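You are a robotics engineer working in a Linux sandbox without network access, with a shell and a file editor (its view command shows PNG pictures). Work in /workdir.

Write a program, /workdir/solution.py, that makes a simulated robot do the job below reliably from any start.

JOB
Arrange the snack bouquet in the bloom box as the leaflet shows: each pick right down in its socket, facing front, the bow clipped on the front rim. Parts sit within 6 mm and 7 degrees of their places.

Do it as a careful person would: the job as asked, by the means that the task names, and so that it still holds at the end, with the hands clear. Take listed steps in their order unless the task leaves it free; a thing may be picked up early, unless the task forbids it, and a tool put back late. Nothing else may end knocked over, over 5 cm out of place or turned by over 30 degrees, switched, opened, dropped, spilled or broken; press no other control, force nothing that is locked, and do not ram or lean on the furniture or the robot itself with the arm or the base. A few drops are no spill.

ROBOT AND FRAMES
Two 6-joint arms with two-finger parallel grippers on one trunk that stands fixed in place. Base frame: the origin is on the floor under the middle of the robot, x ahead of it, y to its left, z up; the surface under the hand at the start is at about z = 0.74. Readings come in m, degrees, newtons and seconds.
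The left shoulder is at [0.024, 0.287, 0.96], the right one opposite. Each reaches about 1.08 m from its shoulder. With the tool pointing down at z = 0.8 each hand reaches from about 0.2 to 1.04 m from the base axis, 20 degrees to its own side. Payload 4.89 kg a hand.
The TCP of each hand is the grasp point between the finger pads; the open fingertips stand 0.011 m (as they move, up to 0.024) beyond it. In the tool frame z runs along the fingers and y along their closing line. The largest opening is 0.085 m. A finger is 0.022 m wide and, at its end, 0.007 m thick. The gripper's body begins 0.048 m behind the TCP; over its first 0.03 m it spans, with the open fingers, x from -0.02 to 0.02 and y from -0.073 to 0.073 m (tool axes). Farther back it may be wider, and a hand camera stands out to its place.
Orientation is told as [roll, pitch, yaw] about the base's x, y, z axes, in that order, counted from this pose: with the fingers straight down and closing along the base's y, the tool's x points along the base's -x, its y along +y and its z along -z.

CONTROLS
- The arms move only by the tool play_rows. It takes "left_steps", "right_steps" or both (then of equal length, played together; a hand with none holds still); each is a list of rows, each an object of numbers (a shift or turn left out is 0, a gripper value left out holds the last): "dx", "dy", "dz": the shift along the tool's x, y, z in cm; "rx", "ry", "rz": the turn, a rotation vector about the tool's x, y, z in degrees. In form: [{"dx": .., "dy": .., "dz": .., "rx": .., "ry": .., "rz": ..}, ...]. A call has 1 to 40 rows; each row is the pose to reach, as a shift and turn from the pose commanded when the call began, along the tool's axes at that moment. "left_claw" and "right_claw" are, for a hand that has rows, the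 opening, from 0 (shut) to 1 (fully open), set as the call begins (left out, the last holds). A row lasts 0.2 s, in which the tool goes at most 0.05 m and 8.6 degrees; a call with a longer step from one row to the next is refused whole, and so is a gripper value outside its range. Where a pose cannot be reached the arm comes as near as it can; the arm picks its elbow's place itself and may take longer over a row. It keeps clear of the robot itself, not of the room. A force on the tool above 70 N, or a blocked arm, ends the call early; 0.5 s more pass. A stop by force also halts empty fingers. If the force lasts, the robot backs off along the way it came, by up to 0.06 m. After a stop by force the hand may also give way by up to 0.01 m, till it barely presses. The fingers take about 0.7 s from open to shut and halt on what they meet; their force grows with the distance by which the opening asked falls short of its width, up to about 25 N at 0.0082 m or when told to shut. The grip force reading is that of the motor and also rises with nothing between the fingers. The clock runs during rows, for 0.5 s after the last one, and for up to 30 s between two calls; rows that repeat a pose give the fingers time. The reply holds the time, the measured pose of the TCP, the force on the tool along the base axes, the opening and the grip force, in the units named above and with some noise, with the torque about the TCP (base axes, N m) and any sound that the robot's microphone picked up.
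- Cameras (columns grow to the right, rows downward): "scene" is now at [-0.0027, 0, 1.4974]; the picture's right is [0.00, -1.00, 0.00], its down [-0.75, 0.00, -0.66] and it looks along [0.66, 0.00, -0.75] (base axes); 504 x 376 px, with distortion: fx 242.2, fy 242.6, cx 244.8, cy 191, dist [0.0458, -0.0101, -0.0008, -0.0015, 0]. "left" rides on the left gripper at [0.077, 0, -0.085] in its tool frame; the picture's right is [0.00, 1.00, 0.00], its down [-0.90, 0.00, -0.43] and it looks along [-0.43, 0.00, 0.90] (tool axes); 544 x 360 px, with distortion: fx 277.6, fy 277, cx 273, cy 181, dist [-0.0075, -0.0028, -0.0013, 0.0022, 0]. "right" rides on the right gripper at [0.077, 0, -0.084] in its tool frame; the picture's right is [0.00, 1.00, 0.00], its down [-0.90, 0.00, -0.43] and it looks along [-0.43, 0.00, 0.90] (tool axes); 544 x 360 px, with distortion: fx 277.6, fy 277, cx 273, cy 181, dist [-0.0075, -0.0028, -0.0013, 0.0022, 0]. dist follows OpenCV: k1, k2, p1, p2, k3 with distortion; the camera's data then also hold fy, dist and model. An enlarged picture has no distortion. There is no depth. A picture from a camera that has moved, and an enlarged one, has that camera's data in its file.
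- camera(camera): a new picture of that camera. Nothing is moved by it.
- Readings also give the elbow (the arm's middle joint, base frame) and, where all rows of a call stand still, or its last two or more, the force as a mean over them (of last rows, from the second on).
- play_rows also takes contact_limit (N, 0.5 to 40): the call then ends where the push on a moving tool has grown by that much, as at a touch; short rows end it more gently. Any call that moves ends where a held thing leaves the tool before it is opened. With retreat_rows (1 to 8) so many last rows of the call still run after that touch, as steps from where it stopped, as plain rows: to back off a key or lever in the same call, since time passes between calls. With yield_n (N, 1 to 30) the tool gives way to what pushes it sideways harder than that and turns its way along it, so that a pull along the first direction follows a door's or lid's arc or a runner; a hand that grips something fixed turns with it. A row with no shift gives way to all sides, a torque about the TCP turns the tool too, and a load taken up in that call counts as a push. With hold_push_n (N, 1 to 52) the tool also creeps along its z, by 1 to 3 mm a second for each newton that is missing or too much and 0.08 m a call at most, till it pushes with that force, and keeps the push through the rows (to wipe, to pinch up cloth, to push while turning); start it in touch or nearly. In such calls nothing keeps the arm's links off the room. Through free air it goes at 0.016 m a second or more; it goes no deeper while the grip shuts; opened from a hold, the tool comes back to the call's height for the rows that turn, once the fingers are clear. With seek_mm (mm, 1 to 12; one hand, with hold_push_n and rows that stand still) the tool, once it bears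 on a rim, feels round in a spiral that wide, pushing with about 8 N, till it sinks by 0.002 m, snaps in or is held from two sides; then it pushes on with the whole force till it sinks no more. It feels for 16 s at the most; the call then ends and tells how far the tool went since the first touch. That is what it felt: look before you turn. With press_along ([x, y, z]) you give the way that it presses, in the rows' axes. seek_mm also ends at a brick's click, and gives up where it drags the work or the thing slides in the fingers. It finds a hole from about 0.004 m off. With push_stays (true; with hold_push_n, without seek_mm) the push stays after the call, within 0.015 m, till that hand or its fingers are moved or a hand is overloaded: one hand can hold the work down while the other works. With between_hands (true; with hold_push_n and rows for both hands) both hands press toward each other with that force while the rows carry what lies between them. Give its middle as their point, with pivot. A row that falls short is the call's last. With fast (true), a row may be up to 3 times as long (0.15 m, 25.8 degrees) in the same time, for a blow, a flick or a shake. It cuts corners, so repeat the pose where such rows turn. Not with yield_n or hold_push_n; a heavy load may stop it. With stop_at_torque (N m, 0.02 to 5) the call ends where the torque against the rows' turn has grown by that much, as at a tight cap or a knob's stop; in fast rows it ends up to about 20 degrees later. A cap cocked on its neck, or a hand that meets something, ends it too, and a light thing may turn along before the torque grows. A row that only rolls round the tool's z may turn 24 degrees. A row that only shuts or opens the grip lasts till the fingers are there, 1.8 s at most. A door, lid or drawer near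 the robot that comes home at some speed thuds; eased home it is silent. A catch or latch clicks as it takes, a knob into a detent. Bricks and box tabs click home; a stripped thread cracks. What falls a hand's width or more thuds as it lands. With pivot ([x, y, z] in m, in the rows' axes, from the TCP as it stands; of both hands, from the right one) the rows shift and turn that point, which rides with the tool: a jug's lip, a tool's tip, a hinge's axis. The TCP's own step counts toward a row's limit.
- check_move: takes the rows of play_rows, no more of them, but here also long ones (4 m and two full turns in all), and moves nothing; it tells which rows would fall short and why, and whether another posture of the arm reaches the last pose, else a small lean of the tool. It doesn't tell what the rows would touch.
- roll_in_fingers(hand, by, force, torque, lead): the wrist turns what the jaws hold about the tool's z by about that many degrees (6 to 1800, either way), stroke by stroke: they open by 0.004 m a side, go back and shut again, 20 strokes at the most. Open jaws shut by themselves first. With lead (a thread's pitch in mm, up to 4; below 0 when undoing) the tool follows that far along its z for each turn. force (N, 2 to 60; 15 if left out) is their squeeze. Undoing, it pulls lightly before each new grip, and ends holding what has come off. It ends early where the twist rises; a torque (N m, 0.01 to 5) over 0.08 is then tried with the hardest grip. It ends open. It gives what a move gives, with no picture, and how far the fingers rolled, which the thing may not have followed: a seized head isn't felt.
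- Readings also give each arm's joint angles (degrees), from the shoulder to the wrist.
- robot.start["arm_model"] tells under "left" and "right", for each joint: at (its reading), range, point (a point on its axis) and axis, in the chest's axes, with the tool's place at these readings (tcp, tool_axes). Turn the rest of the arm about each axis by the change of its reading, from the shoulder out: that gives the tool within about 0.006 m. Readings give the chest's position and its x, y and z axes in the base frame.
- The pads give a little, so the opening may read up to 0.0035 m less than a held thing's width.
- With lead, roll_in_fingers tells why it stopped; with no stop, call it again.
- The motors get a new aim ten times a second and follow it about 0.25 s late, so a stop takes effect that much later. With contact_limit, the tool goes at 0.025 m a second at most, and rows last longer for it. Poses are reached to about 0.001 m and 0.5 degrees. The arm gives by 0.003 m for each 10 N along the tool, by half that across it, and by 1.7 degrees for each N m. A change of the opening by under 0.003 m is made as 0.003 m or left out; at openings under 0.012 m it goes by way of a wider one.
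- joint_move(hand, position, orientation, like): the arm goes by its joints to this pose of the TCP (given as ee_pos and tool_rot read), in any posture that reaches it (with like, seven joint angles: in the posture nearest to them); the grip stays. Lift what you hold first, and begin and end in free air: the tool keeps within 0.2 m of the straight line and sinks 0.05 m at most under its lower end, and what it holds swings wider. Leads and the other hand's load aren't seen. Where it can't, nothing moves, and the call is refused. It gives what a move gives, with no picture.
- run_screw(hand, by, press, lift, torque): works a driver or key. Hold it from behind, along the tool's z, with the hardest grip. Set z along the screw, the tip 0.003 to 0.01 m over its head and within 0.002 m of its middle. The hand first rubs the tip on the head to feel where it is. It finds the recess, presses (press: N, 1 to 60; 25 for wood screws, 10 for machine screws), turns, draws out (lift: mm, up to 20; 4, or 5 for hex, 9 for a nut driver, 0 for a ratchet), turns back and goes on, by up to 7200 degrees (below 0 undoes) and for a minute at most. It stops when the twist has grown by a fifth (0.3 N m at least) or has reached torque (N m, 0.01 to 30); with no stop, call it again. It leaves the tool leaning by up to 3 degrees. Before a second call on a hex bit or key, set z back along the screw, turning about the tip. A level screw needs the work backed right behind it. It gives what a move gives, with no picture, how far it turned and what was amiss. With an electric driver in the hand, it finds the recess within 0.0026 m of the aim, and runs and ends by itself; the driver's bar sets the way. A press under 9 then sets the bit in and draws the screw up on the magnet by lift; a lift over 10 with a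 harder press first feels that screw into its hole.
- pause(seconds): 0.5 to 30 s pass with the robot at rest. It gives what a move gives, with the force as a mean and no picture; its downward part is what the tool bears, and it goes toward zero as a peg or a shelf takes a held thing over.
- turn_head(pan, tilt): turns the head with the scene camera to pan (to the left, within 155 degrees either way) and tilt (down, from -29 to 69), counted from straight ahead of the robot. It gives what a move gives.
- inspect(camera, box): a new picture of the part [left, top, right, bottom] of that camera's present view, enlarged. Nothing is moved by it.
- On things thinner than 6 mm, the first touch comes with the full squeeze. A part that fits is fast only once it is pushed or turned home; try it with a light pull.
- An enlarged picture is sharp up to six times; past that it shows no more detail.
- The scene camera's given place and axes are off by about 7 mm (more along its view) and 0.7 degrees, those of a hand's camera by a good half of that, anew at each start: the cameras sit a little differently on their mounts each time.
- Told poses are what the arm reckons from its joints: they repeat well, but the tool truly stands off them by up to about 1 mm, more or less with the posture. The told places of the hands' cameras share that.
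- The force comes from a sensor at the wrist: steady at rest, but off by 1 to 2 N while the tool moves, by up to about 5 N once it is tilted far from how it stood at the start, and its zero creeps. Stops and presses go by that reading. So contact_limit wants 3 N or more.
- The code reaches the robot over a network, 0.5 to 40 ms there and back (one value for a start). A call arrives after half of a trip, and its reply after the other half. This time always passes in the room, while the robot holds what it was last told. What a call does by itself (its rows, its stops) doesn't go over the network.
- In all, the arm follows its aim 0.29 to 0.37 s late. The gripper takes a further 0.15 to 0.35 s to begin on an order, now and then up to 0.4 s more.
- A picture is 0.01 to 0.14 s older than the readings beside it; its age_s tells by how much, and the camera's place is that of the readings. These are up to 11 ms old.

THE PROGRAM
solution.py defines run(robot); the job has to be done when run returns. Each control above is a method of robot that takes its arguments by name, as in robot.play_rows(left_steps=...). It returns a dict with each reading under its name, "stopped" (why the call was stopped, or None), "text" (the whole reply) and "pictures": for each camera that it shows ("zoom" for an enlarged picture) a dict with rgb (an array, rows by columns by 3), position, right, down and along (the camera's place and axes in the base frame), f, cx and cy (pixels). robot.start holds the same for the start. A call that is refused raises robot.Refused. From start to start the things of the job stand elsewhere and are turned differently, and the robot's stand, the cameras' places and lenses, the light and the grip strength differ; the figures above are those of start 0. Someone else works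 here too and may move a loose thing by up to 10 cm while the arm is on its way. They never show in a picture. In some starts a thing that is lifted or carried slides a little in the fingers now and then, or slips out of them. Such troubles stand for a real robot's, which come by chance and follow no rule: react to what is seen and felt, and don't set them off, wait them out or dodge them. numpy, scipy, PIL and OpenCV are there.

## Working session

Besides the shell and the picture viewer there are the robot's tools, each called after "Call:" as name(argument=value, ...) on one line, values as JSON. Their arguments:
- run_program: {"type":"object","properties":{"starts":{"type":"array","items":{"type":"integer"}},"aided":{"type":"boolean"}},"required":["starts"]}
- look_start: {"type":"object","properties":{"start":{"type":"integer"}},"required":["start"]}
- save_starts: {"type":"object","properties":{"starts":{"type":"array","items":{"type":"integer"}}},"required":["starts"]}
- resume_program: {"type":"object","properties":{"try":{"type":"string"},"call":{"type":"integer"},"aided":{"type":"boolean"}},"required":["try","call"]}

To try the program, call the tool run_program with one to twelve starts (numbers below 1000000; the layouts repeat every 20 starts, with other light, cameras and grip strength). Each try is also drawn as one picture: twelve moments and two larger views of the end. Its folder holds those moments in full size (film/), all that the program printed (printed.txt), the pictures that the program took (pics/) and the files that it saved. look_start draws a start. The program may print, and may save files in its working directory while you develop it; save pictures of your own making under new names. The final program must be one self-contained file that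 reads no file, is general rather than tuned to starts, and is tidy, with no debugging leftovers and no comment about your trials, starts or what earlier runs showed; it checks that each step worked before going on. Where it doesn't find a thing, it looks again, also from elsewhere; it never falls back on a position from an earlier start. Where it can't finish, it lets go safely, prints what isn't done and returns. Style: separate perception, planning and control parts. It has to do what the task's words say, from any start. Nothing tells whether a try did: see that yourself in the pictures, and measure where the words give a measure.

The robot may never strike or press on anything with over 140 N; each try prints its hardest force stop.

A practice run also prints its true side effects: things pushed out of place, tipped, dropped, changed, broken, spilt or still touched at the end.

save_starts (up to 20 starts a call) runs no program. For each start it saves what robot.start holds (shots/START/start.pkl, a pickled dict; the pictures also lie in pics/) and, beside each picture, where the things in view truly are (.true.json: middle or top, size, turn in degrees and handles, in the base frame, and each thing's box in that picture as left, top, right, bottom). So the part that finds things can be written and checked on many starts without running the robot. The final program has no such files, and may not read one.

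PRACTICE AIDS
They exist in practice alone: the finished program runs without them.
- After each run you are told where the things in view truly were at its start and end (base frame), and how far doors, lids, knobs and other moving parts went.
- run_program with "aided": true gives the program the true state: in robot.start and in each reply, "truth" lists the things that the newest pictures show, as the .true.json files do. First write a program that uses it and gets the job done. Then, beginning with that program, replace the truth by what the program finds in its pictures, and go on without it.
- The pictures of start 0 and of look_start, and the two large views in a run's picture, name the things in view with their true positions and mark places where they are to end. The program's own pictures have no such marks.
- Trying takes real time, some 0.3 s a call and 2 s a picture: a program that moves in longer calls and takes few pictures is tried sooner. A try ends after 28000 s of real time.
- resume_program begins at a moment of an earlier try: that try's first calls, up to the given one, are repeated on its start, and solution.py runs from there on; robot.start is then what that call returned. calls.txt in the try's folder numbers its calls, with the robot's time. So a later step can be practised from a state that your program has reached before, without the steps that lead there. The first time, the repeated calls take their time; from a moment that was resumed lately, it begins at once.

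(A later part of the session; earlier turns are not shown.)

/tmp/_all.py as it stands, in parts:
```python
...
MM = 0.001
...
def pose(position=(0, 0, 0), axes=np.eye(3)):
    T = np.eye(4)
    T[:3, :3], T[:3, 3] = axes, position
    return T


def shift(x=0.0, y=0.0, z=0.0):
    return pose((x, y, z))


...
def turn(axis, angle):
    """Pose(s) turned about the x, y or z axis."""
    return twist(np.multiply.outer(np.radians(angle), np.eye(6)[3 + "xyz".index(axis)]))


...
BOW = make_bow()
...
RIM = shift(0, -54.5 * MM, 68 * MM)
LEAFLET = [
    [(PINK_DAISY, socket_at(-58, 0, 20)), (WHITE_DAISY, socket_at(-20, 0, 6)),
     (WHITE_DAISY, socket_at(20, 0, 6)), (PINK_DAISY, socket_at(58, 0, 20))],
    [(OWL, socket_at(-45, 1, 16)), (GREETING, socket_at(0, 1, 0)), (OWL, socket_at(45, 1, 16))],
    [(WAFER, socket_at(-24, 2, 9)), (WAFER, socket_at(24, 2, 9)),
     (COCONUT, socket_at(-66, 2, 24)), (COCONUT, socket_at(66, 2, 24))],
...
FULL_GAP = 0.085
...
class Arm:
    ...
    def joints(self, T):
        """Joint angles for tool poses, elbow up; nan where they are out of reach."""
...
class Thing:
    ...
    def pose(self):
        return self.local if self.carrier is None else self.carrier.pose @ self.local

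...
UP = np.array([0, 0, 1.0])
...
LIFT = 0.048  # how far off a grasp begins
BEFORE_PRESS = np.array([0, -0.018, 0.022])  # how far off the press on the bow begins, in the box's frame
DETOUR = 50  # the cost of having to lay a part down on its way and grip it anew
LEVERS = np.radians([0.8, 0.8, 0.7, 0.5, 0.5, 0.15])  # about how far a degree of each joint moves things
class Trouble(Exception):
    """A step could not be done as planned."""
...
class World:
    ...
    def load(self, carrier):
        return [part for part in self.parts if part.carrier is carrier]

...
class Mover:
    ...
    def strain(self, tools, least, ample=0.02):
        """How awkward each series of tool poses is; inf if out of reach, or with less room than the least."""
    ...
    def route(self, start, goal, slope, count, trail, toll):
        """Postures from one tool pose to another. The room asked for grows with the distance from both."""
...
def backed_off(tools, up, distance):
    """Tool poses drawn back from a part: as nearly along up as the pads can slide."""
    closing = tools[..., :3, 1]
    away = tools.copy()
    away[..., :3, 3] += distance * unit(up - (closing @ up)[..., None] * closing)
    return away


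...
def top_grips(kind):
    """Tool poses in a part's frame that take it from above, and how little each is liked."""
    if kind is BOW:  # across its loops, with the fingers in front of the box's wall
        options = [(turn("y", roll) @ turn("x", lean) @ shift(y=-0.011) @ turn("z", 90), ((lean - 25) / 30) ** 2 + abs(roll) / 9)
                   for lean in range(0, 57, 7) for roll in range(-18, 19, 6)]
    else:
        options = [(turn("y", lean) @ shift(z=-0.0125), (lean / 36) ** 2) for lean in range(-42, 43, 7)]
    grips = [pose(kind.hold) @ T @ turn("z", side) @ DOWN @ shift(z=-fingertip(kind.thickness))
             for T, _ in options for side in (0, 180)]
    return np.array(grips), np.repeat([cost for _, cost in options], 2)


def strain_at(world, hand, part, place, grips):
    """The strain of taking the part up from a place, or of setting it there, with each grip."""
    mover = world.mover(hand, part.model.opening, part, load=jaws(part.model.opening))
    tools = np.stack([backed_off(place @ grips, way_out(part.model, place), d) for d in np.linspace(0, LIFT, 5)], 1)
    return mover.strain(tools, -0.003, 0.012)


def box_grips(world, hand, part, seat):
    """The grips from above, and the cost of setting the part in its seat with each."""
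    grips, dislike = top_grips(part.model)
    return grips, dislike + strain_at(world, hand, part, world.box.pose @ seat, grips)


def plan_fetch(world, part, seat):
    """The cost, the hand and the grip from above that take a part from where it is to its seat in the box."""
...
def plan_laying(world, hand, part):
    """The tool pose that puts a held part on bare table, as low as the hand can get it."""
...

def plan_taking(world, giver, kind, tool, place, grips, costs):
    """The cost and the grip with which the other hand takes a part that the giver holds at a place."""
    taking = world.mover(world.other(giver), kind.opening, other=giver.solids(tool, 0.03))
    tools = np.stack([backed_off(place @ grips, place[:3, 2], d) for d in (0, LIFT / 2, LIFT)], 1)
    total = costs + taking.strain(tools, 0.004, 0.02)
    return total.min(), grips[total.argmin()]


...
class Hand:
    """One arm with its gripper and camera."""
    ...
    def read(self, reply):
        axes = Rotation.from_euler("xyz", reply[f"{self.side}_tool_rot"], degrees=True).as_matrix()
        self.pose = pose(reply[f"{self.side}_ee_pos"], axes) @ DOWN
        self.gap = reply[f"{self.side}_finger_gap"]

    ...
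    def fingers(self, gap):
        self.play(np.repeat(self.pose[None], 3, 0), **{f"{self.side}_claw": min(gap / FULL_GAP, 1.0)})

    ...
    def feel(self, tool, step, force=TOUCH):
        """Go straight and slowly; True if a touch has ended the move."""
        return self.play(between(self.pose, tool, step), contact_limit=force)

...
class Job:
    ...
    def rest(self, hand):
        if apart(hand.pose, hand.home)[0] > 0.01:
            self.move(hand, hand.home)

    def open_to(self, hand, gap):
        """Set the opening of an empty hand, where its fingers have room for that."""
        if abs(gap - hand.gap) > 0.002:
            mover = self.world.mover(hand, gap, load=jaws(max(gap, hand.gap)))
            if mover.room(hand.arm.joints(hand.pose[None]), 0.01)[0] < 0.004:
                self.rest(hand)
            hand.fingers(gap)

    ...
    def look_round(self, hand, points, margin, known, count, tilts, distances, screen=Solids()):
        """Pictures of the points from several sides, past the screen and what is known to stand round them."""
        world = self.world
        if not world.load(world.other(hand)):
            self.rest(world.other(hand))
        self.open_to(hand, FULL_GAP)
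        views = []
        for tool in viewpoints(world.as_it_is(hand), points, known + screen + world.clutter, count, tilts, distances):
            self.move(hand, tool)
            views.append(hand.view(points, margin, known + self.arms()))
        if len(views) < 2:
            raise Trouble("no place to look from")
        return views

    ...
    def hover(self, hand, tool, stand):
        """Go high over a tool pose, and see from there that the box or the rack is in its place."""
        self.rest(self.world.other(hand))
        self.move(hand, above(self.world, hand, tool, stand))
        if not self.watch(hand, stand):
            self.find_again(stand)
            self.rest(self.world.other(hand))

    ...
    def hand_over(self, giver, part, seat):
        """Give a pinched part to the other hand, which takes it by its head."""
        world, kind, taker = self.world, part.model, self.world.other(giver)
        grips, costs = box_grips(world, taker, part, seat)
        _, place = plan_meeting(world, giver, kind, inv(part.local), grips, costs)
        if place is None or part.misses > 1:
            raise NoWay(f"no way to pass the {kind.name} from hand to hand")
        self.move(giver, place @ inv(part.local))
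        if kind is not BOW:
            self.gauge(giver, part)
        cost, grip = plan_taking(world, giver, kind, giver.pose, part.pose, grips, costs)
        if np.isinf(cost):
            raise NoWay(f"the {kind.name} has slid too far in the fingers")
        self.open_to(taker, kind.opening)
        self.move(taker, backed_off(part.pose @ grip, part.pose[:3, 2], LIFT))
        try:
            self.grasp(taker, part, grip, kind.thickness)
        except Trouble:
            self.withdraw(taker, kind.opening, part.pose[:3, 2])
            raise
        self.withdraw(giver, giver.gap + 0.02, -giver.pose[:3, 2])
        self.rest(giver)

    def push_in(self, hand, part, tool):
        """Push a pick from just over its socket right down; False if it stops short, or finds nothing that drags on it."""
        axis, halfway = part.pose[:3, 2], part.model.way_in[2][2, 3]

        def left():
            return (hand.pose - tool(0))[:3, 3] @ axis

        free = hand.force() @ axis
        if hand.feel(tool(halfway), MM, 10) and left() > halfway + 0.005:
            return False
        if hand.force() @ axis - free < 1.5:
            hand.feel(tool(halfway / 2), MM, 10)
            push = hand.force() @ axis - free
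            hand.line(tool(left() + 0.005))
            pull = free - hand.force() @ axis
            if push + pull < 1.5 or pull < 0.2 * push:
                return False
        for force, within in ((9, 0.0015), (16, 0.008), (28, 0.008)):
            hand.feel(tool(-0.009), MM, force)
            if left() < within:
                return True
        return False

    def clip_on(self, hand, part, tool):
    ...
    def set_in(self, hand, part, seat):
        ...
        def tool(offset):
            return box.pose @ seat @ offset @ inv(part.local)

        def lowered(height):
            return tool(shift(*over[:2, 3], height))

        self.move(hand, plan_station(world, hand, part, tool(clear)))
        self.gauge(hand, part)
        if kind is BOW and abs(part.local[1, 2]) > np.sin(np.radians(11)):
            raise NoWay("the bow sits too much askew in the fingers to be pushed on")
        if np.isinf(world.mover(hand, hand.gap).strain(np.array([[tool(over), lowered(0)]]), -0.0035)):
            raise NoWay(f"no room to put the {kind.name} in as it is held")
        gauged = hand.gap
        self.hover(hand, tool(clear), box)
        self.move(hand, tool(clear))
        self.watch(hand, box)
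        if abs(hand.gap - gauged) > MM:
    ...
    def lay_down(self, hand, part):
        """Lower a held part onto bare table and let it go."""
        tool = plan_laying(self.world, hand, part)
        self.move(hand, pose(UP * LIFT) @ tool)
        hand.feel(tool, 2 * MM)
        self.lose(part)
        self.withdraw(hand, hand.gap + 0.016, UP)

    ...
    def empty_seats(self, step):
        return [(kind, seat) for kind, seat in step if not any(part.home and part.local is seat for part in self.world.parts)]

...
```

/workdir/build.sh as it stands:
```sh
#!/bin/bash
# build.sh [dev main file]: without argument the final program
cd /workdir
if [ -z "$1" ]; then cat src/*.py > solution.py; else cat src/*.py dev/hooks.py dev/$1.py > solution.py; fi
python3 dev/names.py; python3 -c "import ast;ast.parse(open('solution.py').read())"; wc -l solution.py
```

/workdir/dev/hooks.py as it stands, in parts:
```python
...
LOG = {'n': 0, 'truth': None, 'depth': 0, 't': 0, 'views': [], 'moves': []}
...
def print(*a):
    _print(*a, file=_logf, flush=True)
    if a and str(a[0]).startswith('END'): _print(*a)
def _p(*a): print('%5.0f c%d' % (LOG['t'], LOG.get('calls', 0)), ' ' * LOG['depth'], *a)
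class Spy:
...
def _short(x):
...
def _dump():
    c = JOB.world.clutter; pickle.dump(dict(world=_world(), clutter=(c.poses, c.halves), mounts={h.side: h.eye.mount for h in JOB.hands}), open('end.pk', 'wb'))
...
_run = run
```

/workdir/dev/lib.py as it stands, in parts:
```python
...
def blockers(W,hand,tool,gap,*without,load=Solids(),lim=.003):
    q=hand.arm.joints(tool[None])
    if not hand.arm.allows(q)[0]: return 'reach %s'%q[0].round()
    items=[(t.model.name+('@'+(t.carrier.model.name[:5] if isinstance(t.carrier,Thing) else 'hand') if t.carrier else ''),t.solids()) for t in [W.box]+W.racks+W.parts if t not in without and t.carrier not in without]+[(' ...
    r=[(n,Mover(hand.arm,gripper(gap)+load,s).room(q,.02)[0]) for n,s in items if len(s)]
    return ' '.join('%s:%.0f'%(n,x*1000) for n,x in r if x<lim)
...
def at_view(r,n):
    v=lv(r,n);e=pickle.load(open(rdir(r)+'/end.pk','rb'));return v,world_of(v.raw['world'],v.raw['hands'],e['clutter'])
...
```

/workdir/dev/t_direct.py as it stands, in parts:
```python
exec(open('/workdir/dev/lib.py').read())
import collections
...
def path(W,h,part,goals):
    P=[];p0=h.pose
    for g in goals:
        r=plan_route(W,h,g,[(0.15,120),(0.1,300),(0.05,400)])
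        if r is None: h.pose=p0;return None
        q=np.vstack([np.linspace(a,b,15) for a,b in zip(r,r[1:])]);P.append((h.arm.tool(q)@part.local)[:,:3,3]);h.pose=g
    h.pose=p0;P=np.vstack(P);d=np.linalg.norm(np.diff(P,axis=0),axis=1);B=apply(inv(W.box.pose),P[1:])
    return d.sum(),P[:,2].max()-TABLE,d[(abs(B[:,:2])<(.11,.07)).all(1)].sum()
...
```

```bash
cd /workdir && cat > /tmp/e.py <<'EOF'
import sys;sys.path.insert(0,'/workdir/dev');from ed import *
sub(C,'''        tool = plan_laying(self.world, hand, part)
''','''        self.make_way_for(hand)
        tool = plan_laying(self.world, hand, part)
''')
sub(C,'''        world = self.world
        if not world.load(world.other(hand)):
            self.rest(world.other(hand))
        self.open_to(hand, FULL_GAP)
''','''        world = self.world
        self.make_way_for(hand)
        self.open_to(hand, FULL_GAP)
''')
s=open(C).read().replace("self.rest(self.world.other(hand))","self.make_way_for(hand)").replace("self.rest(world.other(hand))","self.make_way_for(hand)");open(C,'w').write(s)
sub(C,'''    def open_to(self, hand, gap):''','''    def make_way_for(self, hand):
        other = self.world.other(hand)
        if not self.world.load(other):
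            self.rest(other)

    def open_to(self, hand, gap):''')
sub(L,'''    if kind is BOW:  # across its loops, with the fingers in front of the box's wall
        options = [(turn("y", roll) @ turn("x", lean) @ shift(y=-0.011) @ turn("z", 90), ((lean - 25) / 30) ** 2 + abs(roll) / 9)
                   for lean in range(0, 57, 7) for roll in range(-18, 19, 6)]
''','''    if kind is BOW:  # across its loops, with the fingers in front of the box's wall; a skew grip won't push it on
        options = [(turn("y", roll) @ turn("x", lean) @ shift(y=-0.011) @ turn("z", 90),
                    ((lean - 25) / 30) ** 2 + abs(roll) / 4 if abs(roll) < MOST_SKEW else np.inf)
                   for lean in range(0, 57, 7) for roll in range(-18, 19, 6)]
''')
sub(L,'''DETOUR = 50''','''MOST_SKEW = 11  # of the bow in the fingers
DETOUR = 50''')
sub(C,"np.sin(np.radians(11))","np.sin(np.radians(MOST_SKEW))")
sub(L,"def plan_taking(world, giver, kind, tool, place, grips, costs):","def plan_taking(world, giver, kind, tool, place, grips, costs, room=0.005):")
sub(L,"taking.strain(tools, 0.004, 0.02)","taking.strain(tools, room, 0.02)")
sub(C,"giver.pose, part.pose, grips, costs)","giver.pose, part.pose, grips, costs, room=MM)")
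EOF
python3 /tmp/e.py; ./build.sh main_try; cat > /tmp/a.py <<'EOF'
exec(open('/workdir/dev/lib.py').read())
import collections
Z={'pink daisy':.821,'white daisy':.823,'owl':.847,'greeting':.845,'coconut':.852,'wafer':.869}
R=collections.defaultdict(list)
for r in sorted(glob.glob('/workdir/runs/02[68]*')):
    L=open(r+'/log.txt').read()
    # bow plans
    for m in re.finditer(r'take \w+ bow\n(?:.*route.*\n)*.*fit v(\d+)-',L):
        v,W=at_view(r,int(m[1]));b=[p for p in W.parts if p.model is BOW][0]
        if b.carrier in W.racks:
            c,h,g=plan_fetch(W,b,RIM);print(r[-5:],'%.1f'%c,h.side,round(np.degrees(np.arcsin(g[2,1]))),end=' | ')
    for m in re.finditer(r'find_held v\d+-(\d+) ([a-z ]+) -> <.*\n.*gauge moved.*\n(?:.*(?:route|fit v).*\n)*.* force .*\n((?:.*(?: force |touch, left).*\n)+)(.*)',L):
        if m[2]=='bow' or 'EXC' in m[4]: continue
        ls=[np.linalg.norm(np.array(x.split(),float))-9 for x in re.findall(r'touch, left \[(.*?)\]',m[3].split(' force ')[-1])]
        R[m[2]].append(np.round(ls,1).tolist())
print()
for k,x in R.items(): print(k,len(x),'one:',np.percentile([a[0] for a in x if len(a)==1] or [0],(0,50,100)),[a for a in x if len(a)>1][:22])
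EOF
python3 /tmp/a.py
```

```text
unused zlib
2176 solution.py
art24 2.7 right 0 | art28 2.5 right 0 | art33 5.6 left 0 | art40 2.9 right 0 | art43 2.6 right 0 | art47 2.5 right 0 | art49 2.5 right 0 | art51 2.4 right 0 | art54 2.7 right 0 | art56 2.3 right 0 | art60 2.9 right 0 | art61 2.5 right 0 | art62 26.1 left -6 | art63 2.6 right 0 | art64 2.7 right 0 | art65 4.6 right 6 | art66 2.7 right 0 | art67 2.5 right 0 | art68 2.5 right 0 | art69 2.5 right 0 | art70 2.4 right 0 | art71 2.4 right 0 | 
white daisy 44 one: [-2.4  0.5  1.2] [[1.7, 1.6], [5.1, 3.3], [3.9, 3.8]]
pink daisy 43 one: [-0.7  0.5  1.4] [[3.2, 3.0], [1.6, 1.5], [6.2, 5.9], [4.5, 3.3]]
owl 44 one: [-0.2  0.   0.7] [[2.4, 2.2], [2.7, 2.7], [2.9, 2.5], [3.3, 2.7], [3.1, 3.0], [3.0, 3.1], [3.0, 2.9], [2.6, 2.2], [3.6, 3.0], [2.8, 2.4], [3.4, 3.5], [2.3, 2.2], [2.7, 2.5], [2.7, 2.1], [2.8, 1.1], [3.5, 2.7], [2.8, 2.9], [2.0, 2.1], [2.8, 2.9], [3.4, 3.3], [2.8, 2.2], [2.3, 1.2]]
greeting 22 one: [-3.9  0.   1. ] []
wafer 44 one: [-0.7  0.6  1.5] [[1.6, 1.6], [8.5, 8.2, 7.6]]
coconut 44 one: [-1.2   0.35  1.4 ] []
money 66 one: [-1.2   0.35  1.9 ] [[1.7, -0.1], [1.9, 2.0], [2.0, 1.5], [3.4, 3.4], [1.5, 1.3], [2.7, 2.7], [2.7, 2.7], [1.6, 1.6], [1.6, 1.3], [1.9, 1.8], [1.9, 1.7], [2.4, 2.3], [1.7, 1.4], [2.1, 0.9], [1.7, 1.6], [1.7, 2.0], [2.0, 1.8], [2.0, 1.8], [2.2, 2.1], [2.1, 2.0], [2.8, 2.6], [1.7, 1.7]]
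```

```bash
cd /workdir && cat > /tmp/e.py <<'EOF'
import sys;sys.path.insert(0,'/workdir/dev');from ed import *
sub(C,'''        for force, within in ((9, 0.0015), (16, 0.008), (28, 0.008)):
            hand.feel(tool(-0.009), MM, force)
            if left() < within:
                return True
        return False
''','''        for force in (9, 16, 28):
            before = left()
            hand.feel(tool(-0.009), MM, force)
            if left() < 0.0015 or before - MM < left() < 0.004:
                break
        return left() < 0.008
''')
EOF
python3 /tmp/e.py; cat > /tmp/a.py <<'EOF'
exec(open('/workdir/dev/lib.py').read())
v,W=at_view('028_start62',156);b=[p for p in W.parts if p.model is BOW][0]
G,d=top_grips(BOW)
for h in W.hands:
    s=strain_at(W,h,b,b.pose,G);c=box_grips(W,h,b,RIM)[1]
    for k in list(np.argsort(s+c)[:3])+list(np.argsort(s)[:3]):
        print(h.side,'lean',k//14*7,'roll',(k//2%7)*6-18,'side',k%2,'take %.1f set %.1f'%(s[k],c[k]),'|',blockers(W,h,b.pose@G[k],BOW.opening,b),'|',blockers(W,h,backed_off(b.pose@G[k],UP,LIFT),BOW.opening,b),'|',blockers(W,h,W.box.pose@RIM@G[k],BOW.opening,b))
EOF
python3 /tmp/a.py; sed -n 1,40p dev/t_feas.py
```

```text
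left lean 56 roll 6 side 1 take 16.8 set 3.8 | bloom box:-2 pink daisy@bloom:3 | pink daisy@bloom:1 | 
left lean 56 roll 6 side 0 take 18.3 set 4.3 | bloom box:-2 pink daisy@bloom:3 table:-2 | pink daisy@bloom:1 | 
left lean 0 roll -18 side 0 take inf set inf | bloom box:-6 owl@bloom:-18 money@bloom:-31 coconut@bloom:-13 wafer@bloom:-7 money@bloom:-22 pink daisy@bloom:-17 | owl@bloom:-19 coconut@bloom:-12 wafer@bloom:-14 pink daisy@bloom:-7 | bloom box:2 white daisy@bloom:-0 pink daisy@bloom:-0 greeting@bloom:-0 owl@bloom:1 white daisy@bloom:-0
left lean 49 roll 18 side 0 take 2.9 set inf | flower rack:2 pink daisy@bloom:2 |  | 
left lean 49 roll 18 side 1 take 3.2 set inf | flower rack:2 pink daisy@bloom:2 |  | 
left lean 56 roll 12 side 1 take 3.2 set inf | bloom box:2 pink daisy@bloom:2 |  | 
right lean 0 roll -18 side 0 take inf set inf | bloom box:-6 owl@bloom:-18 coconut@bloom:-13 wafer@bloom:-7 pink daisy@bloom:-17 | owl@bloom:-19 coconut@bloom:-12 wafer@bloom:-14 pink daisy@bloom:-7 | bloom box:2 white daisy@bloom:-0 pink daisy@bloom:-0 greeting@bloom:-0 owl@bloom:1 white daisy@bloom:-0
right lean 0 roll -18 side 1 take inf set inf | bloom box:-6 owl@bloom:-18 coconut@bloom:-7 wafer@bloom:-7 pink daisy@bloom:-17 | owl@bloom:-19 coconut@bloom:-5 wafer@bloom:-14 pink daisy@bloom:-7 | reach [  33.   28.  110.  137.  108. -175.]
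right lean 0 roll -12 side 0 take inf set inf | bloom box:2 owl@bloom:-11 coconut@bloom:-2 pink daisy@bloom:-11 | owl@bloom:-18 coconut@bloom:1 wafer@bloom:-2 pink daisy@bloom:-8 | bloom box:3 white daisy@bloom:-0 greeting@bloom:-0 white daisy@bloom:-0
right lean 0 roll 18 side 0 take 11.5 set inf | pink daisy@bloom:-0 |  | bloom box:2 white daisy@bloom:-0 owl@bloom:1 greeting@bloom:-0 white daisy@bloom:-0 pink daisy@bloom:-0
right lean 0 roll 18 side 1 take 11.9 set inf | pink daisy@bloom:-0 |  | bloom box:2 white daisy@bloom:-0 greeting@bloom:3 money@bloom:2 money@bloom:2 wafer@bloom:-0 white daisy@bloom:-0 pink daisy@bloom:-0
right lean 7 roll 18 side 0 take 12.7 set inf | pink daisy@bloom:-1 |  | 
"""feasibility of all fetches in leaflet order on recorded layouts"""
exec(open('/workdir/dev/lib.py').read())
def fresh(r):
    e=pickle.load(open(r+'/end.pk','rb'));d=pickle.load(open(sorted(glob.glob(r+'/v*.pk'))[25],'rb'));W=world_of(d['world'],None,e['clutter'])
    W.parts=[Thing(k,p,R) for R,(_,pl) in zip(W.racks,RACKS) for k,p in pl];return W
def layouts():
    o={}
    for r in sorted(glob.glob('/workdir/runs/0*')):
        if glob.glob(r+'/end.pk') and len(glob.glob(r+'/v*.pk'))>26 and int(r[14:17]) not in (12,13,14,17,18,21,22,23): o[int(r.split('start')[1])%20]=r
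    return dict(sorted(o.items()))
if __name__=='__main__':
  for s,r in layouts().items():
    try: W=fresh(r)
    except Exception as e: print(s,r,e);continue
    out=[];t=time.time()
    for step in LEAFLET:
        for kind,seat in (ordered(W,step) if 'ordered' in globals() else step):
            c,h,g,p=min(((*plan_fetch(W,p,seat),p) for p in W.waiting(kind)),key=lambda x:x[0]);out.append('%s%3.1f'%(h.side[0],c) if np.isfinite(c) else 'XXXX')
            p.carrier,p.local,p.home=W.box,seat,True
    print('%2d'%s,' '.join(out),round(time.time()-t,1))
```

```bash
cd /workdir && cat > /tmp/e.py <<'EOF'
import sys;sys.path.insert(0,'/workdir/dev');from ed import *
sub(L,"((lean - 25) / 30) ** 2 + abs(roll) / 4 if abs(roll) < MOST_SKEW else np.inf)","((lean - 25) / 30) ** 2 + abs(roll) / 4 + 9 * (abs(roll) > MOST_SKEW))")
EOF
python3 /tmp/e.py; ./build.sh main_try; python3 dev/t_feas.py 2>&1 | awk '{print $1,$(NF-1)}' | tr '\n' ';'; head -20 dev/t_loose.py
```

```text
unused zlib
2177 solution.py
0 r2.9;1 r2.5;2 l18.9;3 r2.6;4 r2.7;5 r4.5;6 r2.7;7 r2.5;8 r2.5;9 r2.5;10 r2.4;11 r2.4;12 r2.6;13 l4.4;14 r2.7;15 r2.5;16 r2.3;17 r2.8;18 r2.5;19 l2.7;"""find_loose on all recorded hunts and studies that have a truth"""
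import sys
exec(open('/workdir/dev/lib.py').read())
cases=[]
for r in sorted(glob.glob('/workdir/runs/0[1-9]*')):
    if not glob.glob(r+'/log.txt'): continue
    seen=set()
    for l in open(r+'/log.txt'):
        m=re.search(r'find_(?:lying|loose) v(\d+)-(\d+) (.*) -> \(<\[(.*?)\] (\S+)> ([\d.]+)',l)
        if not m: continue
        p=np.array(m[4].split(),float);key=(m[3],tuple((p//25).astype(int)))
        if key in seen: continue
        seen.add(key);cases.append((r,int(m[1]),int(m[2]),m[3],p,float(m[6])))
def one(c):
    r,a,b,k,p,sc=c;kind=KINDS[k];V=[lv(r,n) for n in range(a,b+1)];d=V[-1].raw
    if not d['truth']: return
    W=world_of(d['world'],d['hands']);tr=sum((v.raw['truth'] for v in V),[])
    known=[q for q in W.parts if q.carrier is not None]
    alike=join(q.solids() for q in known)+W.things().only('socket','holder')
    A=np.array([np.eye(3)-np.outer(v.pose[:3,2],v.pose[:3,2]) for v in V]);place=np.linalg.solve(A.sum(0),np.einsum('nij,nj->i',A,[v.pose[:3,3] for v in V]))
```

```bash
cd /workdir && python3 dev/t_drops.py '028*'; python3 dev/t_drops.py '026*' | grep NAT; cat > dev/main_over.py <<'EOF'
# practice only: let held parts fall near or over the box, to exercise the recovery
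INJ = dict(p=0.16, left=None, rng=None, n=2)
_gauge2 = Job.gauge
def _g2(s, hand, part):
    _gauge2(s, hand, part); r = INJ['rng']; INJ['left'] = None
    if not part.pinched and INJ['n'] > 0 and r.random() < INJ['p']: INJ['left'] = r.uniform(0.12, 0.25 + 1.6 * max(part.model.hold[2], 0))
Job.gauge = _g2
_grasp = Job.grasp
def _gr(s, *a, **k): INJ['left'] = None; _grasp(s, *a, **k)
Job.grasp = _gr
_swing = Hand.swing
def _sw(s, q, pace):
    if INJ['left'] is not None and JOB.world.load(s):
        a = s.arm.joints(s.pose); d = np.linalg.norm(np.diff(s.arm.tool(np.linspace(a, q, 20))[:, :3, 3], axis=0), axis=1).sum()
        if d > INJ['left']:
            _swing(s, a + (q - a) * INJ['left'] / d, pace); INJ['left'] = None; INJ['n'] -= 1; part = JOB.world.load(s)[0]
            _p('DROP', part.model.name, _short(part.pose)); s.fingers(s.gap + 0.012); raise Trouble('injected drop')
        INJ['left'] -= d
    _swing(s, q, pace)
Hand.swing = _sw
_attempt = Job.attempt
def _at(s, *a):
    if LOG['t'] > 3400: raise RuntimeError('time cap')
    return _attempt(s, *a)
Job.attempt = _at
def run(robot):
    t0 = time.process_time(); INJ['rng'] = np.random.default_rng(zlib.crc32(robot.start['pictures']['scene']['rgb'].tobytes()))
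    try: _run(Spy(robot))
    except Exception: traceback.print_exc(file=_logf); _print('CRASH')
    _dump()
    print('END', [k.name for st in LEAFLET for k, _ in JOB.empty_seats(st)], 'cpu %.0f' % (time.process_time() - t0))
EOF
./build.sh main_over; cp -r src dev/src_run029
```

```text
028/63 NAT pink dais take0  -> [35.  9.  2.] take set_
028/63 NAT owl       set_1  -> [  2. -12.   0.] pinc set_
028/71 NAT wafer     set_0  -> [ -5. -22.   1.] pinc set_
026/28 NAT bow       set_1  -> [ 1. -6.  5.] nowaypick take set_
026/40 NAT wafer     set_0  -> [-25.  -2.   0.] pinc set_
026/40 NAT wafer     set_0  -> [-23. -20.   1.] pinc set_
026/40 NAT money     set_0  -> [-4.  7.  0.] pinc set_
026/43 NAT white dai set_0  -> [22. -3.  1.] pinc set_
026/43 NAT white dai set_1  -> [14. -9.  2.] take set_
026/43 NAT bow       pinc0  -> [ -7. -12.   2.] pinc set_
026/51 NAT bow       set_1  -> [ 0. -5.  5.] thebownot nowaypick take thefinnot nowaypick take thefinnot 
026/56 NAT bow       set_1  -> [-12. -23.   6.] pinc set_
026/56 NAT bow       set_1  -> [ 27. -44.   4.] 
2202 solution.py
```

Call:
run_program(starts=[72,73,74,75,76,77,78,79], aided=true)

```text
start 72: the program ran to its end; ended at 2393 s after 934 calls; force stops 0; side effects: none; picture: runs/029_start72/film.png
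truly, at the start (base frame, m): bloom box middle [0.571, -0.023, 0.774], turned 139.0 degrees; pink daisy pick middle [0.466, -0.261, 0.748], turned 172.0 degrees; white daisy pick middle [0.573, -0.191, 0.801], turned -98.0 degrees; white daisy pick middle [0.559, -0.286, 0.801], turned -98.0 degrees; pink daisy pick middle [0.632, -0.2, 0.801], turned -98.0 degrees; owl pick middle [0.697, -0.209, 0.828], turned -98.0 degrees; greeting pick middle [0.624, -0.295, 0.823], turned -98.0 degrees; owl pick middle [0.683, -0.304, 0.828], turned -98.0 degrees; coconut pick middle [0.501, 0.216, 0.761], turned 81.0 degrees; wafer pick middle [0.589, 0.243, 0.848], turned -88.0 degrees; wafer pick middle [0.592, 0.147, 0.848], turned -88.0 degrees; coconut pick middle [0.532, 0.145, 0.837], turned -88.0 degrees; money pick middle [0.653, 0.245, 0.874], turned -88.0 degrees; money pick middle [0.656, 0.149, 0.874], turned -88.0 degrees; money pick middle [0.713, 0.247, 0.874], turned -88.0 degrees; clip-on bow middle [0.515, -0.182, 0.786], turned -98.0 degrees
truly, at the end (base frame, m): bloom box middle [0.571, -0.025, 0.774], turned 139.0 degrees; pink daisy pick middle [0.545, 0.058, 0.821], turned 139.0 degrees; white daisy pick middle [0.619, -0.007, 0.823], turned 136.0 degrees; white daisy pick middle [0.582, 0.026, 0.823], turned 141.0 degrees; pink daisy pick middle [0.656, -0.039, 0.821], turned 142.0 degrees; owl pick middle [0.531, 0.028, 0.847], turned 139.0 degrees; greeting pick middle [0.58, -0.015, 0.845], turned 138.0 degrees; owl pick middle [0.628, -0.058, 0.847], turned 138.0 degrees; coconut pick middle [0.49, 0.035, 0.851], turned 142.0 degrees; wafer pick middle [0.595, -0.057, 0.869], turned 136.0 degrees; wafer pick middle [0.536, -0.005, 0.869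], turned 141.0 degrees; coconut pick middle [0.641, -0.097, 0.852], turned 136.0 degrees; money pick middle [0.607, -0.109, 0.89], turned 138.0 degrees; money pick middle [0.545, -0.055, 0.896], turned 139.0 degrees; money pick middle [0.482, 0.001, 0.89], turned 142.0 degrees; clip-on bow middle [0.614, 0.018, 0.794], turned 139.0 degrees
END [] cpu 101

start 73: the program ran to its end; ended at 2312 s after 898 calls; force stops 0; side effects: none; picture: runs/029_start73/film.png
truly, at the start (base frame, m): bloom box middle [0.644, -0.098, 0.774], turned 107.0 degrees; pink daisy pick middle [0.62, -0.41, 0.748], turned -9.0 degrees; white daisy pick middle [0.704, -0.304, 0.801], turned -85.0 degrees; white daisy pick middle [0.712, -0.399, 0.801], turned -85.0 degrees; pink daisy pick middle [0.764, -0.298, 0.801], turned -85.0 degrees; owl pick middle [0.829, -0.293, 0.828], turned -85.0 degrees; greeting pick middle [0.778, -0.394, 0.823], turned -85.0 degrees; owl pick middle [0.837, -0.389, 0.828], turned -85.0 degrees; coconut pick middle [0.516, 0.195, 0.837], turned -85.0 degrees; wafer pick middle [0.576, 0.201, 0.848], turned -85.0 degrees; wafer pick middle [0.584, 0.105, 0.848], turned -85.0 degrees; coconut pick middle [0.525, 0.1, 0.837], turned -85.0 degrees; money pick middle [0.64, 0.206, 0.874], turned -85.0 degrees; money pick middle [0.648, 0.111, 0.874], turned -85.0 degrees; money pick middle [0.699, 0.212, 0.874], turned -85.0 degrees; clip-on bow middle [0.646, -0.308, 0.786], turned -85.0 degrees
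truly, at the end (base frame, m): bloom box middle [0.642, -0.099, 0.774], turned 106.0 degrees; pink daisy pick middle [0.665, -0.016, 0.821], turned 106.0 degrees; white daisy pick middle [0.692, -0.11, 0.823], turned 108.0 degrees; white daisy pick middle [0.679, -0.063, 0.823], turned 108.0 degrees; pink daisy pick middle [0.707, -0.158, 0.821], turned 103.0 degrees; owl pick middle [0.637, -0.033, 0.847], turned 106.0 degrees; greeting pick middle [0.655, -0.095, 0.845], turned 106.0 degrees; owl pick middle [0.674, -0.158, 0.847], turned 107.0 degrees; coconut pick middle [0.607, -0.006, 0.852], turned 109.0 degrees; wafer pick middle [0.625, -0.064, 0.869], turned 107.0 degrees; wafer pick middle [0.646, -0.139, 0.869], turned 106.0 degrees; coconut pick middle [0.663, -0.197, 0.852], turned 106.0 degrees; money pick middle [0.605, -0.11, 0.896], turned 103.0 degrees; money pick middle [0.628, -0.189, 0.89], turned 107.0 degrees; money pick middle [0.582, -0.031, 0.891], turned 105.0 degrees; clip-on bow middle [0.701, -0.082, 0.794], turned 107.0 degrees
END [] cpu 85

start 74: the program ran to its end; ended at 2574 s after 1032 calls; force stops 0; side effects: none; picture: runs/029_start74/film.png
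truly, at the start (base frame, m): bloom box middle [0.63, 0.051, 0.774], turned 66.0 degrees; pink daisy pick middle [0.612, -0.321, 0.801], turned -90.0 degrees; white daisy pick middle [0.672, -0.225, 0.801], turned -90.0 degrees; white daisy pick middle [0.65, -0.316, 0.762], turned -160.0 degrees; pink daisy pick middle [0.732, -0.225, 0.801], turned -90.0 degrees; owl pick middle [0.798, -0.225, 0.828], turned -90.0 degrees; greeting pick middle [0.738, -0.321, 0.823], turned -90.0 degrees; owl pick middle [0.797, -0.321, 0.828], turned -90.0 degrees; coconut pick middle [0.531, 0.386, 0.747], turned 21.0 degrees; wafer pick middle [0.64, 0.364, 0.848], turned -85.0 degrees; wafer pick middle [0.648, 0.268, 0.848], turned -85.0 degrees; coconut pick middle [0.59, 0.204, 0.747], turned -90.0 degrees; money pick middle [0.703, 0.369, 0.874], turned -85.0 degrees; money pick middle [0.712, 0.273, 0.874], turned -85.0 degrees; money pick middle [0.763, 0.374, 0.874], turned -85.0 degrees; clip-on bow middle [0.613, -0.225, 0.786], turned -90.0 degrees
truly, at the end (base frame, m): bloom box middle [0.627, 0.05, 0.774], turned 66.0 degrees; pink daisy pick middle [0.638, -0.036, 0.821], turned 62.0 degrees; white daisy pick middle [0.658, 0.009, 0.823], turned 66.0 degrees; white daisy pick middle [0.678, 0.054, 0.823], turned 67.0 degrees; pink daisy pick middle [0.698, 0.099, 0.821], turned 64.0 degrees; owl pick middle [0.665, 0.104, 0.847], turned 65.0 degrees; greeting pick middle [0.639, 0.045, 0.845], turned 66.0 degrees; owl pick middle [0.612, -0.014, 0.848], turned 66.0 degrees; coconut pick middle [0.66, 0.144, 0.852], turned 64.0 degrees; wafer pick middle [0.603, 0.018, 0.87], turned 63.0 degrees; wafer pick middle [0.635, 0.089, 0.869], turned 65.0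 degrees; coconut pick middle [0.578, -0.037, 0.852], turned 65.0 degrees; money pick middle [0.557, -0.009, 0.89], turned 63.0 degrees; money pick middle [0.591, 0.066, 0.896], turned 64.0 degrees; money pick middle [0.624, 0.142, 0.89], turned 64.0 degrees; clip-on bow middle [0.684, 0.028, 0.795], turned 67.0 degrees
END [] cpu 110

start 75: the program ran to its end; ended at 1864 s after 755 calls; force stops 0; side effects: none; picture: runs/029_start75/film.png
truly, at the start (base frame, m): bloom box middle [0.481, 0.085, 0.774], turned 163.0 degrees; pink daisy pick middle [0.45, -0.263, 0.801], turned -93.0 degrees; white daisy pick middle [0.516, -0.171, 0.801], turned -93.0 degrees; white daisy pick middle [0.51, -0.267, 0.801], turned -93.0 degrees; pink daisy pick middle [0.576, -0.174, 0.801], turned -93.0 degrees; owl pick middle [0.641, -0.178, 0.828], turned -93.0 degrees; greeting pick middle [0.576, -0.27, 0.823], turned -93.0 degrees; owl pick middle [0.636, -0.274, 0.828], turned -93.0 degrees; coconut pick middle [0.399, 0.386, 0.837], turned -88.0 degrees; wafer pick middle [0.458, 0.388, 0.848], turned -88.0 degrees; wafer pick middle [0.462, 0.292, 0.848], turned -88.0 degrees; coconut pick middle [0.402, 0.29, 0.837], turned -88.0 degrees; money pick middle [0.522, 0.39, 0.874], turned -88.0 degrees; money pick middle [0.526, 0.294, 0.874], turned -88.0 degrees; money pick middle [0.582, 0.393, 0.874], turned -88.0 degrees; clip-on bow middle [0.457, -0.167, 0.786], turned -93.0 degrees
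truly, at the end (base frame, m): bloom box middle [0.481, 0.084, 0.774], turned 163.0 degrees; pink daisy pick middle [0.564, 0.106, 0.821], turned 162.0 degrees; white daisy pick middle [0.517, 0.12, 0.823], turned 167.0 degrees; white daisy pick middle [0.47, 0.135, 0.823], turned 166.0 degrees; pink daisy pick middle [0.423, 0.149, 0.821], turned 166.0 degrees; owl pick middle [0.422, 0.116, 0.847], turned 165.0 degrees; greeting pick middle [0.485, 0.097, 0.845], turned 165.0 degrees; coconut pick middle [0.574, 0.048, 0.852], turned 164.0 degrees; wafer pick middle [0.516, 0.066, 0.869], turned 163.0 degrees; wafer pick middle [0.442, 0.088, 0.869], turned 163.0 degrees; coconut pick middle [0.383, 0.105, 0.852], turned 164.0 degrees; money pick middle [0.549, 0.023, 0.89], turned 164.0 degrees; money pick middle [0.47, 0.047, 0.896], turned 164.0 degrees; money pick middle [0.39, 0.071, 0.89], turned 163.0 degrees; wafer snack box middle [0.52, -0.507, 0.777], turned -90.0 degrees; wafer snack box middle [0.575, -0.507, 0.777], turned -93.0 degrees
END [] cpu 70

start 76: the program ran to its end; ended at 2258 s after 911 calls; force stops 0; side effects: none; picture: runs/029_start76/film.png
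truly, at the start (base frame, m): bloom box middle [0.582, 0.037, 0.774], turned -18.0 degrees; pink daisy pick middle [0.446, -0.289, 0.801], turned -75.0 degrees; white daisy pick middle [0.479, -0.181, 0.801], turned -75.0 degrees; white daisy pick middle [0.504, -0.273, 0.801], turned -75.0 degrees; pink daisy pick middle [0.553, -0.161, 0.771], turned 112.0 degrees; owl pick middle [0.601, -0.148, 0.828], turned -75.0 degrees; greeting pick middle [0.568, -0.256, 0.823], turned -75.0 degrees; owl pick middle [0.626, -0.24, 0.828], turned -75.0 degrees; coconut pick middle [0.591, 0.324, 0.76], turned 133.0 degrees; wafer pick middle [0.576, 0.279, 0.848], turned -82.0 degrees; wafer pick middle [0.59, 0.184, 0.848], turned -82.0 degrees; coconut pick middle [0.531, 0.175, 0.837], turned -82.0 degrees; money pick middle [0.639, 0.288, 0.874], turned -82.0 degrees; money pick middle [0.653, 0.193, 0.874], turned -82.0 degrees; money pick middle [0.699, 0.296, 0.874], turned -82.0 degrees; clip-on bow middle [0.423, -0.196, 0.786], turned -75.0 degrees
truly, at the end (base frame, m): bloom box middle [0.579, 0.038, 0.774], turned -18.0 degrees; pink daisy pick middle [0.495, 0.018, 0.821], turned -15.0 degrees; white daisy pick middle [0.541, 0.003, 0.823], turned -16.0 degrees; white daisy pick middle [0.588, -0.013, 0.823], turned -17.0 degrees; pink daisy pick middle [0.635, -0.028, 0.821], turned -18.0 degrees; owl pick middle [0.636, 0.005, 0.847], turned -18.0 degrees; greeting pick middle [0.575, 0.025, 0.845], turned -18.0 degrees; owl pick middle [0.513, 0.046, 0.847], turned -17.0 degrees; coconut pick middle [0.676, 0.014, 0.852], turned -17.0 degrees; wafer pick middle [0.544, 0.057, 0.869], turned -18.0 degrees; wafer pick middle [0.618, 0.033, 0.869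], turned -19.0 degrees; coconut pick middle [0.487, 0.077, 0.852], turned -21.0 degrees; money pick middle [0.513, 0.1, 0.89], turned -20.0 degrees; money pick middle [0.591, 0.074, 0.896], turned -18.0 degrees; money pick middle [0.669, 0.049, 0.89], turned -19.0 degrees; clip-on bow middle [0.561, -0.02, 0.795], turned -19.0 degrees
END [] cpu 110

start 77: the program ran to its end; ended at 1774 s after 744 calls; force stops 0; side effects: none; picture: runs/029_start77/film.png
truly, at the start (base frame, m): bloom box middle [0.714, 0.047, 0.774], turned 7.0 degrees; pink daisy pick middle [0.635, -0.232, 0.801], turned -91.0 degrees; white daisy pick middle [0.698, -0.137, 0.801], turned -91.0 degrees; white daisy pick middle [0.695, -0.233, 0.801], turned -91.0 degrees; pink daisy pick middle [0.758, -0.139, 0.801], turned -91.0 degrees; owl pick middle [0.823, -0.14, 0.828], turned -91.0 degrees; greeting pick middle [0.761, -0.235, 0.823], turned -91.0 degrees; owl pick middle [0.821, -0.236, 0.828], turned -91.0 degrees; coconut pick middle [0.519, 0.269, 0.837], turned -78.0 degrees; wafer pick middle [0.578, 0.281, 0.848], turned -78.0 degrees; wafer pick middle [0.597, 0.187, 0.848], turned -78.0 degrees; coconut pick middle [0.538, 0.175, 0.837], turned -78.0 degrees; money pick middle [0.64, 0.294, 0.874], turned -78.0 degrees; money pick middle [0.659, 0.2, 0.874], turned -78.0 degrees; money pick middle [0.699, 0.306, 0.874], turned -78.0 degrees; clip-on bow middle [0.639, -0.136, 0.786], turned -91.0 degrees
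truly, at the end (base frame, m): bloom box middle [0.71, 0.048, 0.774], turned 6.0 degrees; pink daisy pick middle [0.642, -0.005, 0.821], turned 7.0 degrees; white daisy pick middle [0.691, 0.0, 0.823], turned 9.0 degrees; white daisy pick middle [0.739, 0.005, 0.823], turned 2.0 degrees; pink daisy pick middle [0.788, 0.01, 0.821], turned 3.0 degrees; owl pick middle [0.776, 0.041, 0.847], turned 6.0 degrees; greeting pick middle [0.712, 0.034, 0.845], turned 6.0 degrees; owl pick middle [0.647, 0.028, 0.847], turned 6.0 degrees; coconut pick middle [0.611, 0.045, 0.852], turned 6.0 degrees; wafer pick middle [0.671, 0.051, 0.869], turned 5.0 degrees; wafer pick middle [0.747, 0.059, 0.87], turned 5.0 degrees; coconut pick middle [0.808, 0.066, 0.852], turned 5.0 degrees; money pick middle [0.789, 0.094, 0.89], turned 5.0 degrees; money pick middle [0.625, 0.077, 0.89], turned 6.0 degrees; money pick middle [0.707, 0.086, 0.896], turned 5.0 degrees; clip-on bow middle [0.715, -0.013, 0.795], turned 4.0 degrees
END [] cpu 56

start 78: the program ran to its end; ended at 3430 s after 1339 calls; force stops 0; side effects: bq wafer2 on the floor; picture: runs/029_start78/film.png
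truly, at the start (base frame, m): bloom box middle [0.585, -0.068, 0.774], turned -88.0 degrees; pink daisy pick middle [0.528, -0.38, 0.801], turned -91.0 degrees; white daisy pick middle [0.589, -0.285, 0.801], turned -91.0 degrees; white daisy pick middle [0.588, -0.381, 0.801], turned -91.0 degrees; pink daisy pick middle [0.649, -0.286, 0.801], turned -91.0 degrees; owl pick middle [0.714, -0.286, 0.828], turned -91.0 degrees; greeting pick middle [0.654, -0.382, 0.823], turned -91.0 degrees; owl pick middle [0.713, -0.382, 0.828], turned -91.0 degrees; coconut pick middle [0.514, 0.208, 0.837], turned -88.0 degrees; wafer pick middle [0.573, 0.21, 0.848], turned -88.0 degrees; wafer pick middle [0.576, 0.114, 0.848], turned -88.0 degrees; coconut pick middle [0.517, 0.112, 0.837], turned -88.0 degrees; money pick middle [0.637, 0.211, 0.874], turned -88.0 degrees; money pick middle [0.64, 0.116, 0.874], turned -88.0 degrees; money pick middle [0.697, 0.213, 0.874], turned -88.0 degrees; clip-on bow middle [0.53, -0.284, 0.786], turned -91.0 degrees
truly, at the end (base frame, m): bloom box middle [0.587, -0.068, 0.774], turned -89.0 degrees; pink daisy pick middle [0.54, 0.006, 0.82], turned -94.0 degrees; white daisy pick middle [0.541, -0.044, 0.823], turned -92.0 degrees; white daisy pick middle [0.542, -0.093, 0.823], turned -93.0 degrees; pink daisy pick middle [0.543, -0.143, 0.821], turned -87.0 degrees; owl pick middle [0.572, -0.003, 0.847], turned -90.0 degrees; greeting pick middle [0.574, -0.068, 0.845], turned -88.0 degrees; owl pick middle [0.555, 0.083, 0.784], turned -169.0 degrees; coconut pick middle [0.593, 0.031, 0.852], turned -89.0 degrees; wafer pick middle [0.594, -0.03, 0.869], turned -89.0 degrees; wafer pick middle [0.749, 0.492, 0.007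], turned 3.0 degrees; coconut pick middle [0.596, -0.167, 0.852], turned -88.0 degrees; money pick middle [0.624, 0.015, 0.89], turned -90.0 degrees; money pick middle [0.625, -0.068, 0.896], turned -88.0 degrees; money pick middle [0.627, -0.15, 0.89], turned -89.0 degrees; clip-on bow middle [0.526, -0.071, 0.796], turned -89.0 degrees
CRASH
END ['owl', 'wafer'] cpu 278

start 79: the program ran to its end; ended at 3423 s after 1324 calls; force stops 4, the hardest at 152 N; side effects: none; picture: runs/029_start79/film.png
truly, at the start (base frame, m): bloom box middle [0.561, 0.147, 0.774], turned 150.0 degrees; pink daisy pick middle [0.415, -0.165, 0.801], turned -95.0 degrees; white daisy pick middle [0.484, -0.074, 0.801], turned -95.0 degrees; white daisy pick middle [0.475, -0.17, 0.801], turned -95.0 degrees; pink daisy pick middle [0.543, -0.08, 0.801], turned -95.0 degrees; owl pick middle [0.609, -0.085, 0.828], turned -95.0 degrees; greeting pick middle [0.541, -0.176, 0.823], turned -95.0 degrees; owl pick middle [0.6, -0.181, 0.828], turned -95.0 degrees; coconut pick middle [0.516, 0.421, 0.837], turned -93.0 degrees; wafer pick middle [0.576, 0.418, 0.848], turned -93.0 degrees; wafer pick middle [0.571, 0.321, 0.848], turned -93.0 degrees; coconut pick middle [0.534, 0.379, 0.761], turned -79.0 degrees; money pick middle [0.639, 0.415, 0.874], turned -93.0 degrees; money pick middle [0.635, 0.319, 0.874], turned -93.0 degrees; money pick middle [0.699, 0.412, 0.874], turned -93.0 degrees; clip-on bow middle [0.425, -0.069, 0.786], turned -95.0 degrees
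truly, at the end (base frame, m): bloom box middle [0.572, 0.047, 0.774], turned 110.0 degrees; pink daisy pick middle [0.639, -0.007, 0.821], turned 107.0 degrees; white daisy pick middle [0.623, 0.039, 0.823], turned 108.0 degrees; white daisy pick middle [0.606, 0.085, 0.823], turned 107.0 degrees; pink daisy pick middle [0.589, 0.132, 0.821], turned 111.0 degrees; owl pick middle [0.562, 0.114, 0.851], turned 108.0 degrees; greeting pick middle [0.584, 0.052, 0.845], turned 108.0 degrees; owl pick middle [0.606, -0.01, 0.848], turned 106.0 degrees; coconut pick middle [0.531, 0.138, 0.851], turned 113.0 degrees; wafer pick middle [0.578, 0.008, 0.87], turned 110.0 degrees; wafer pick middle [0.551, 0.081, 0.869], turned 109.0 degrees; coconut pick middle [0.598, -0.049, 0.852], turned 109.0 degrees; money pick middle [0.564, -0.044, 0.89], turned 110.0 degrees; money pick middle [0.536, 0.034, 0.896], turned 110.0 degrees; money pick middle [0.699, 0.412, 0.874], turned -93.0 degrees; clip-on bow middle [0.433, -0.202, 0.786], turned -77.0 degrees
CRASH
END ['money', 'bow'] cpu 172
```

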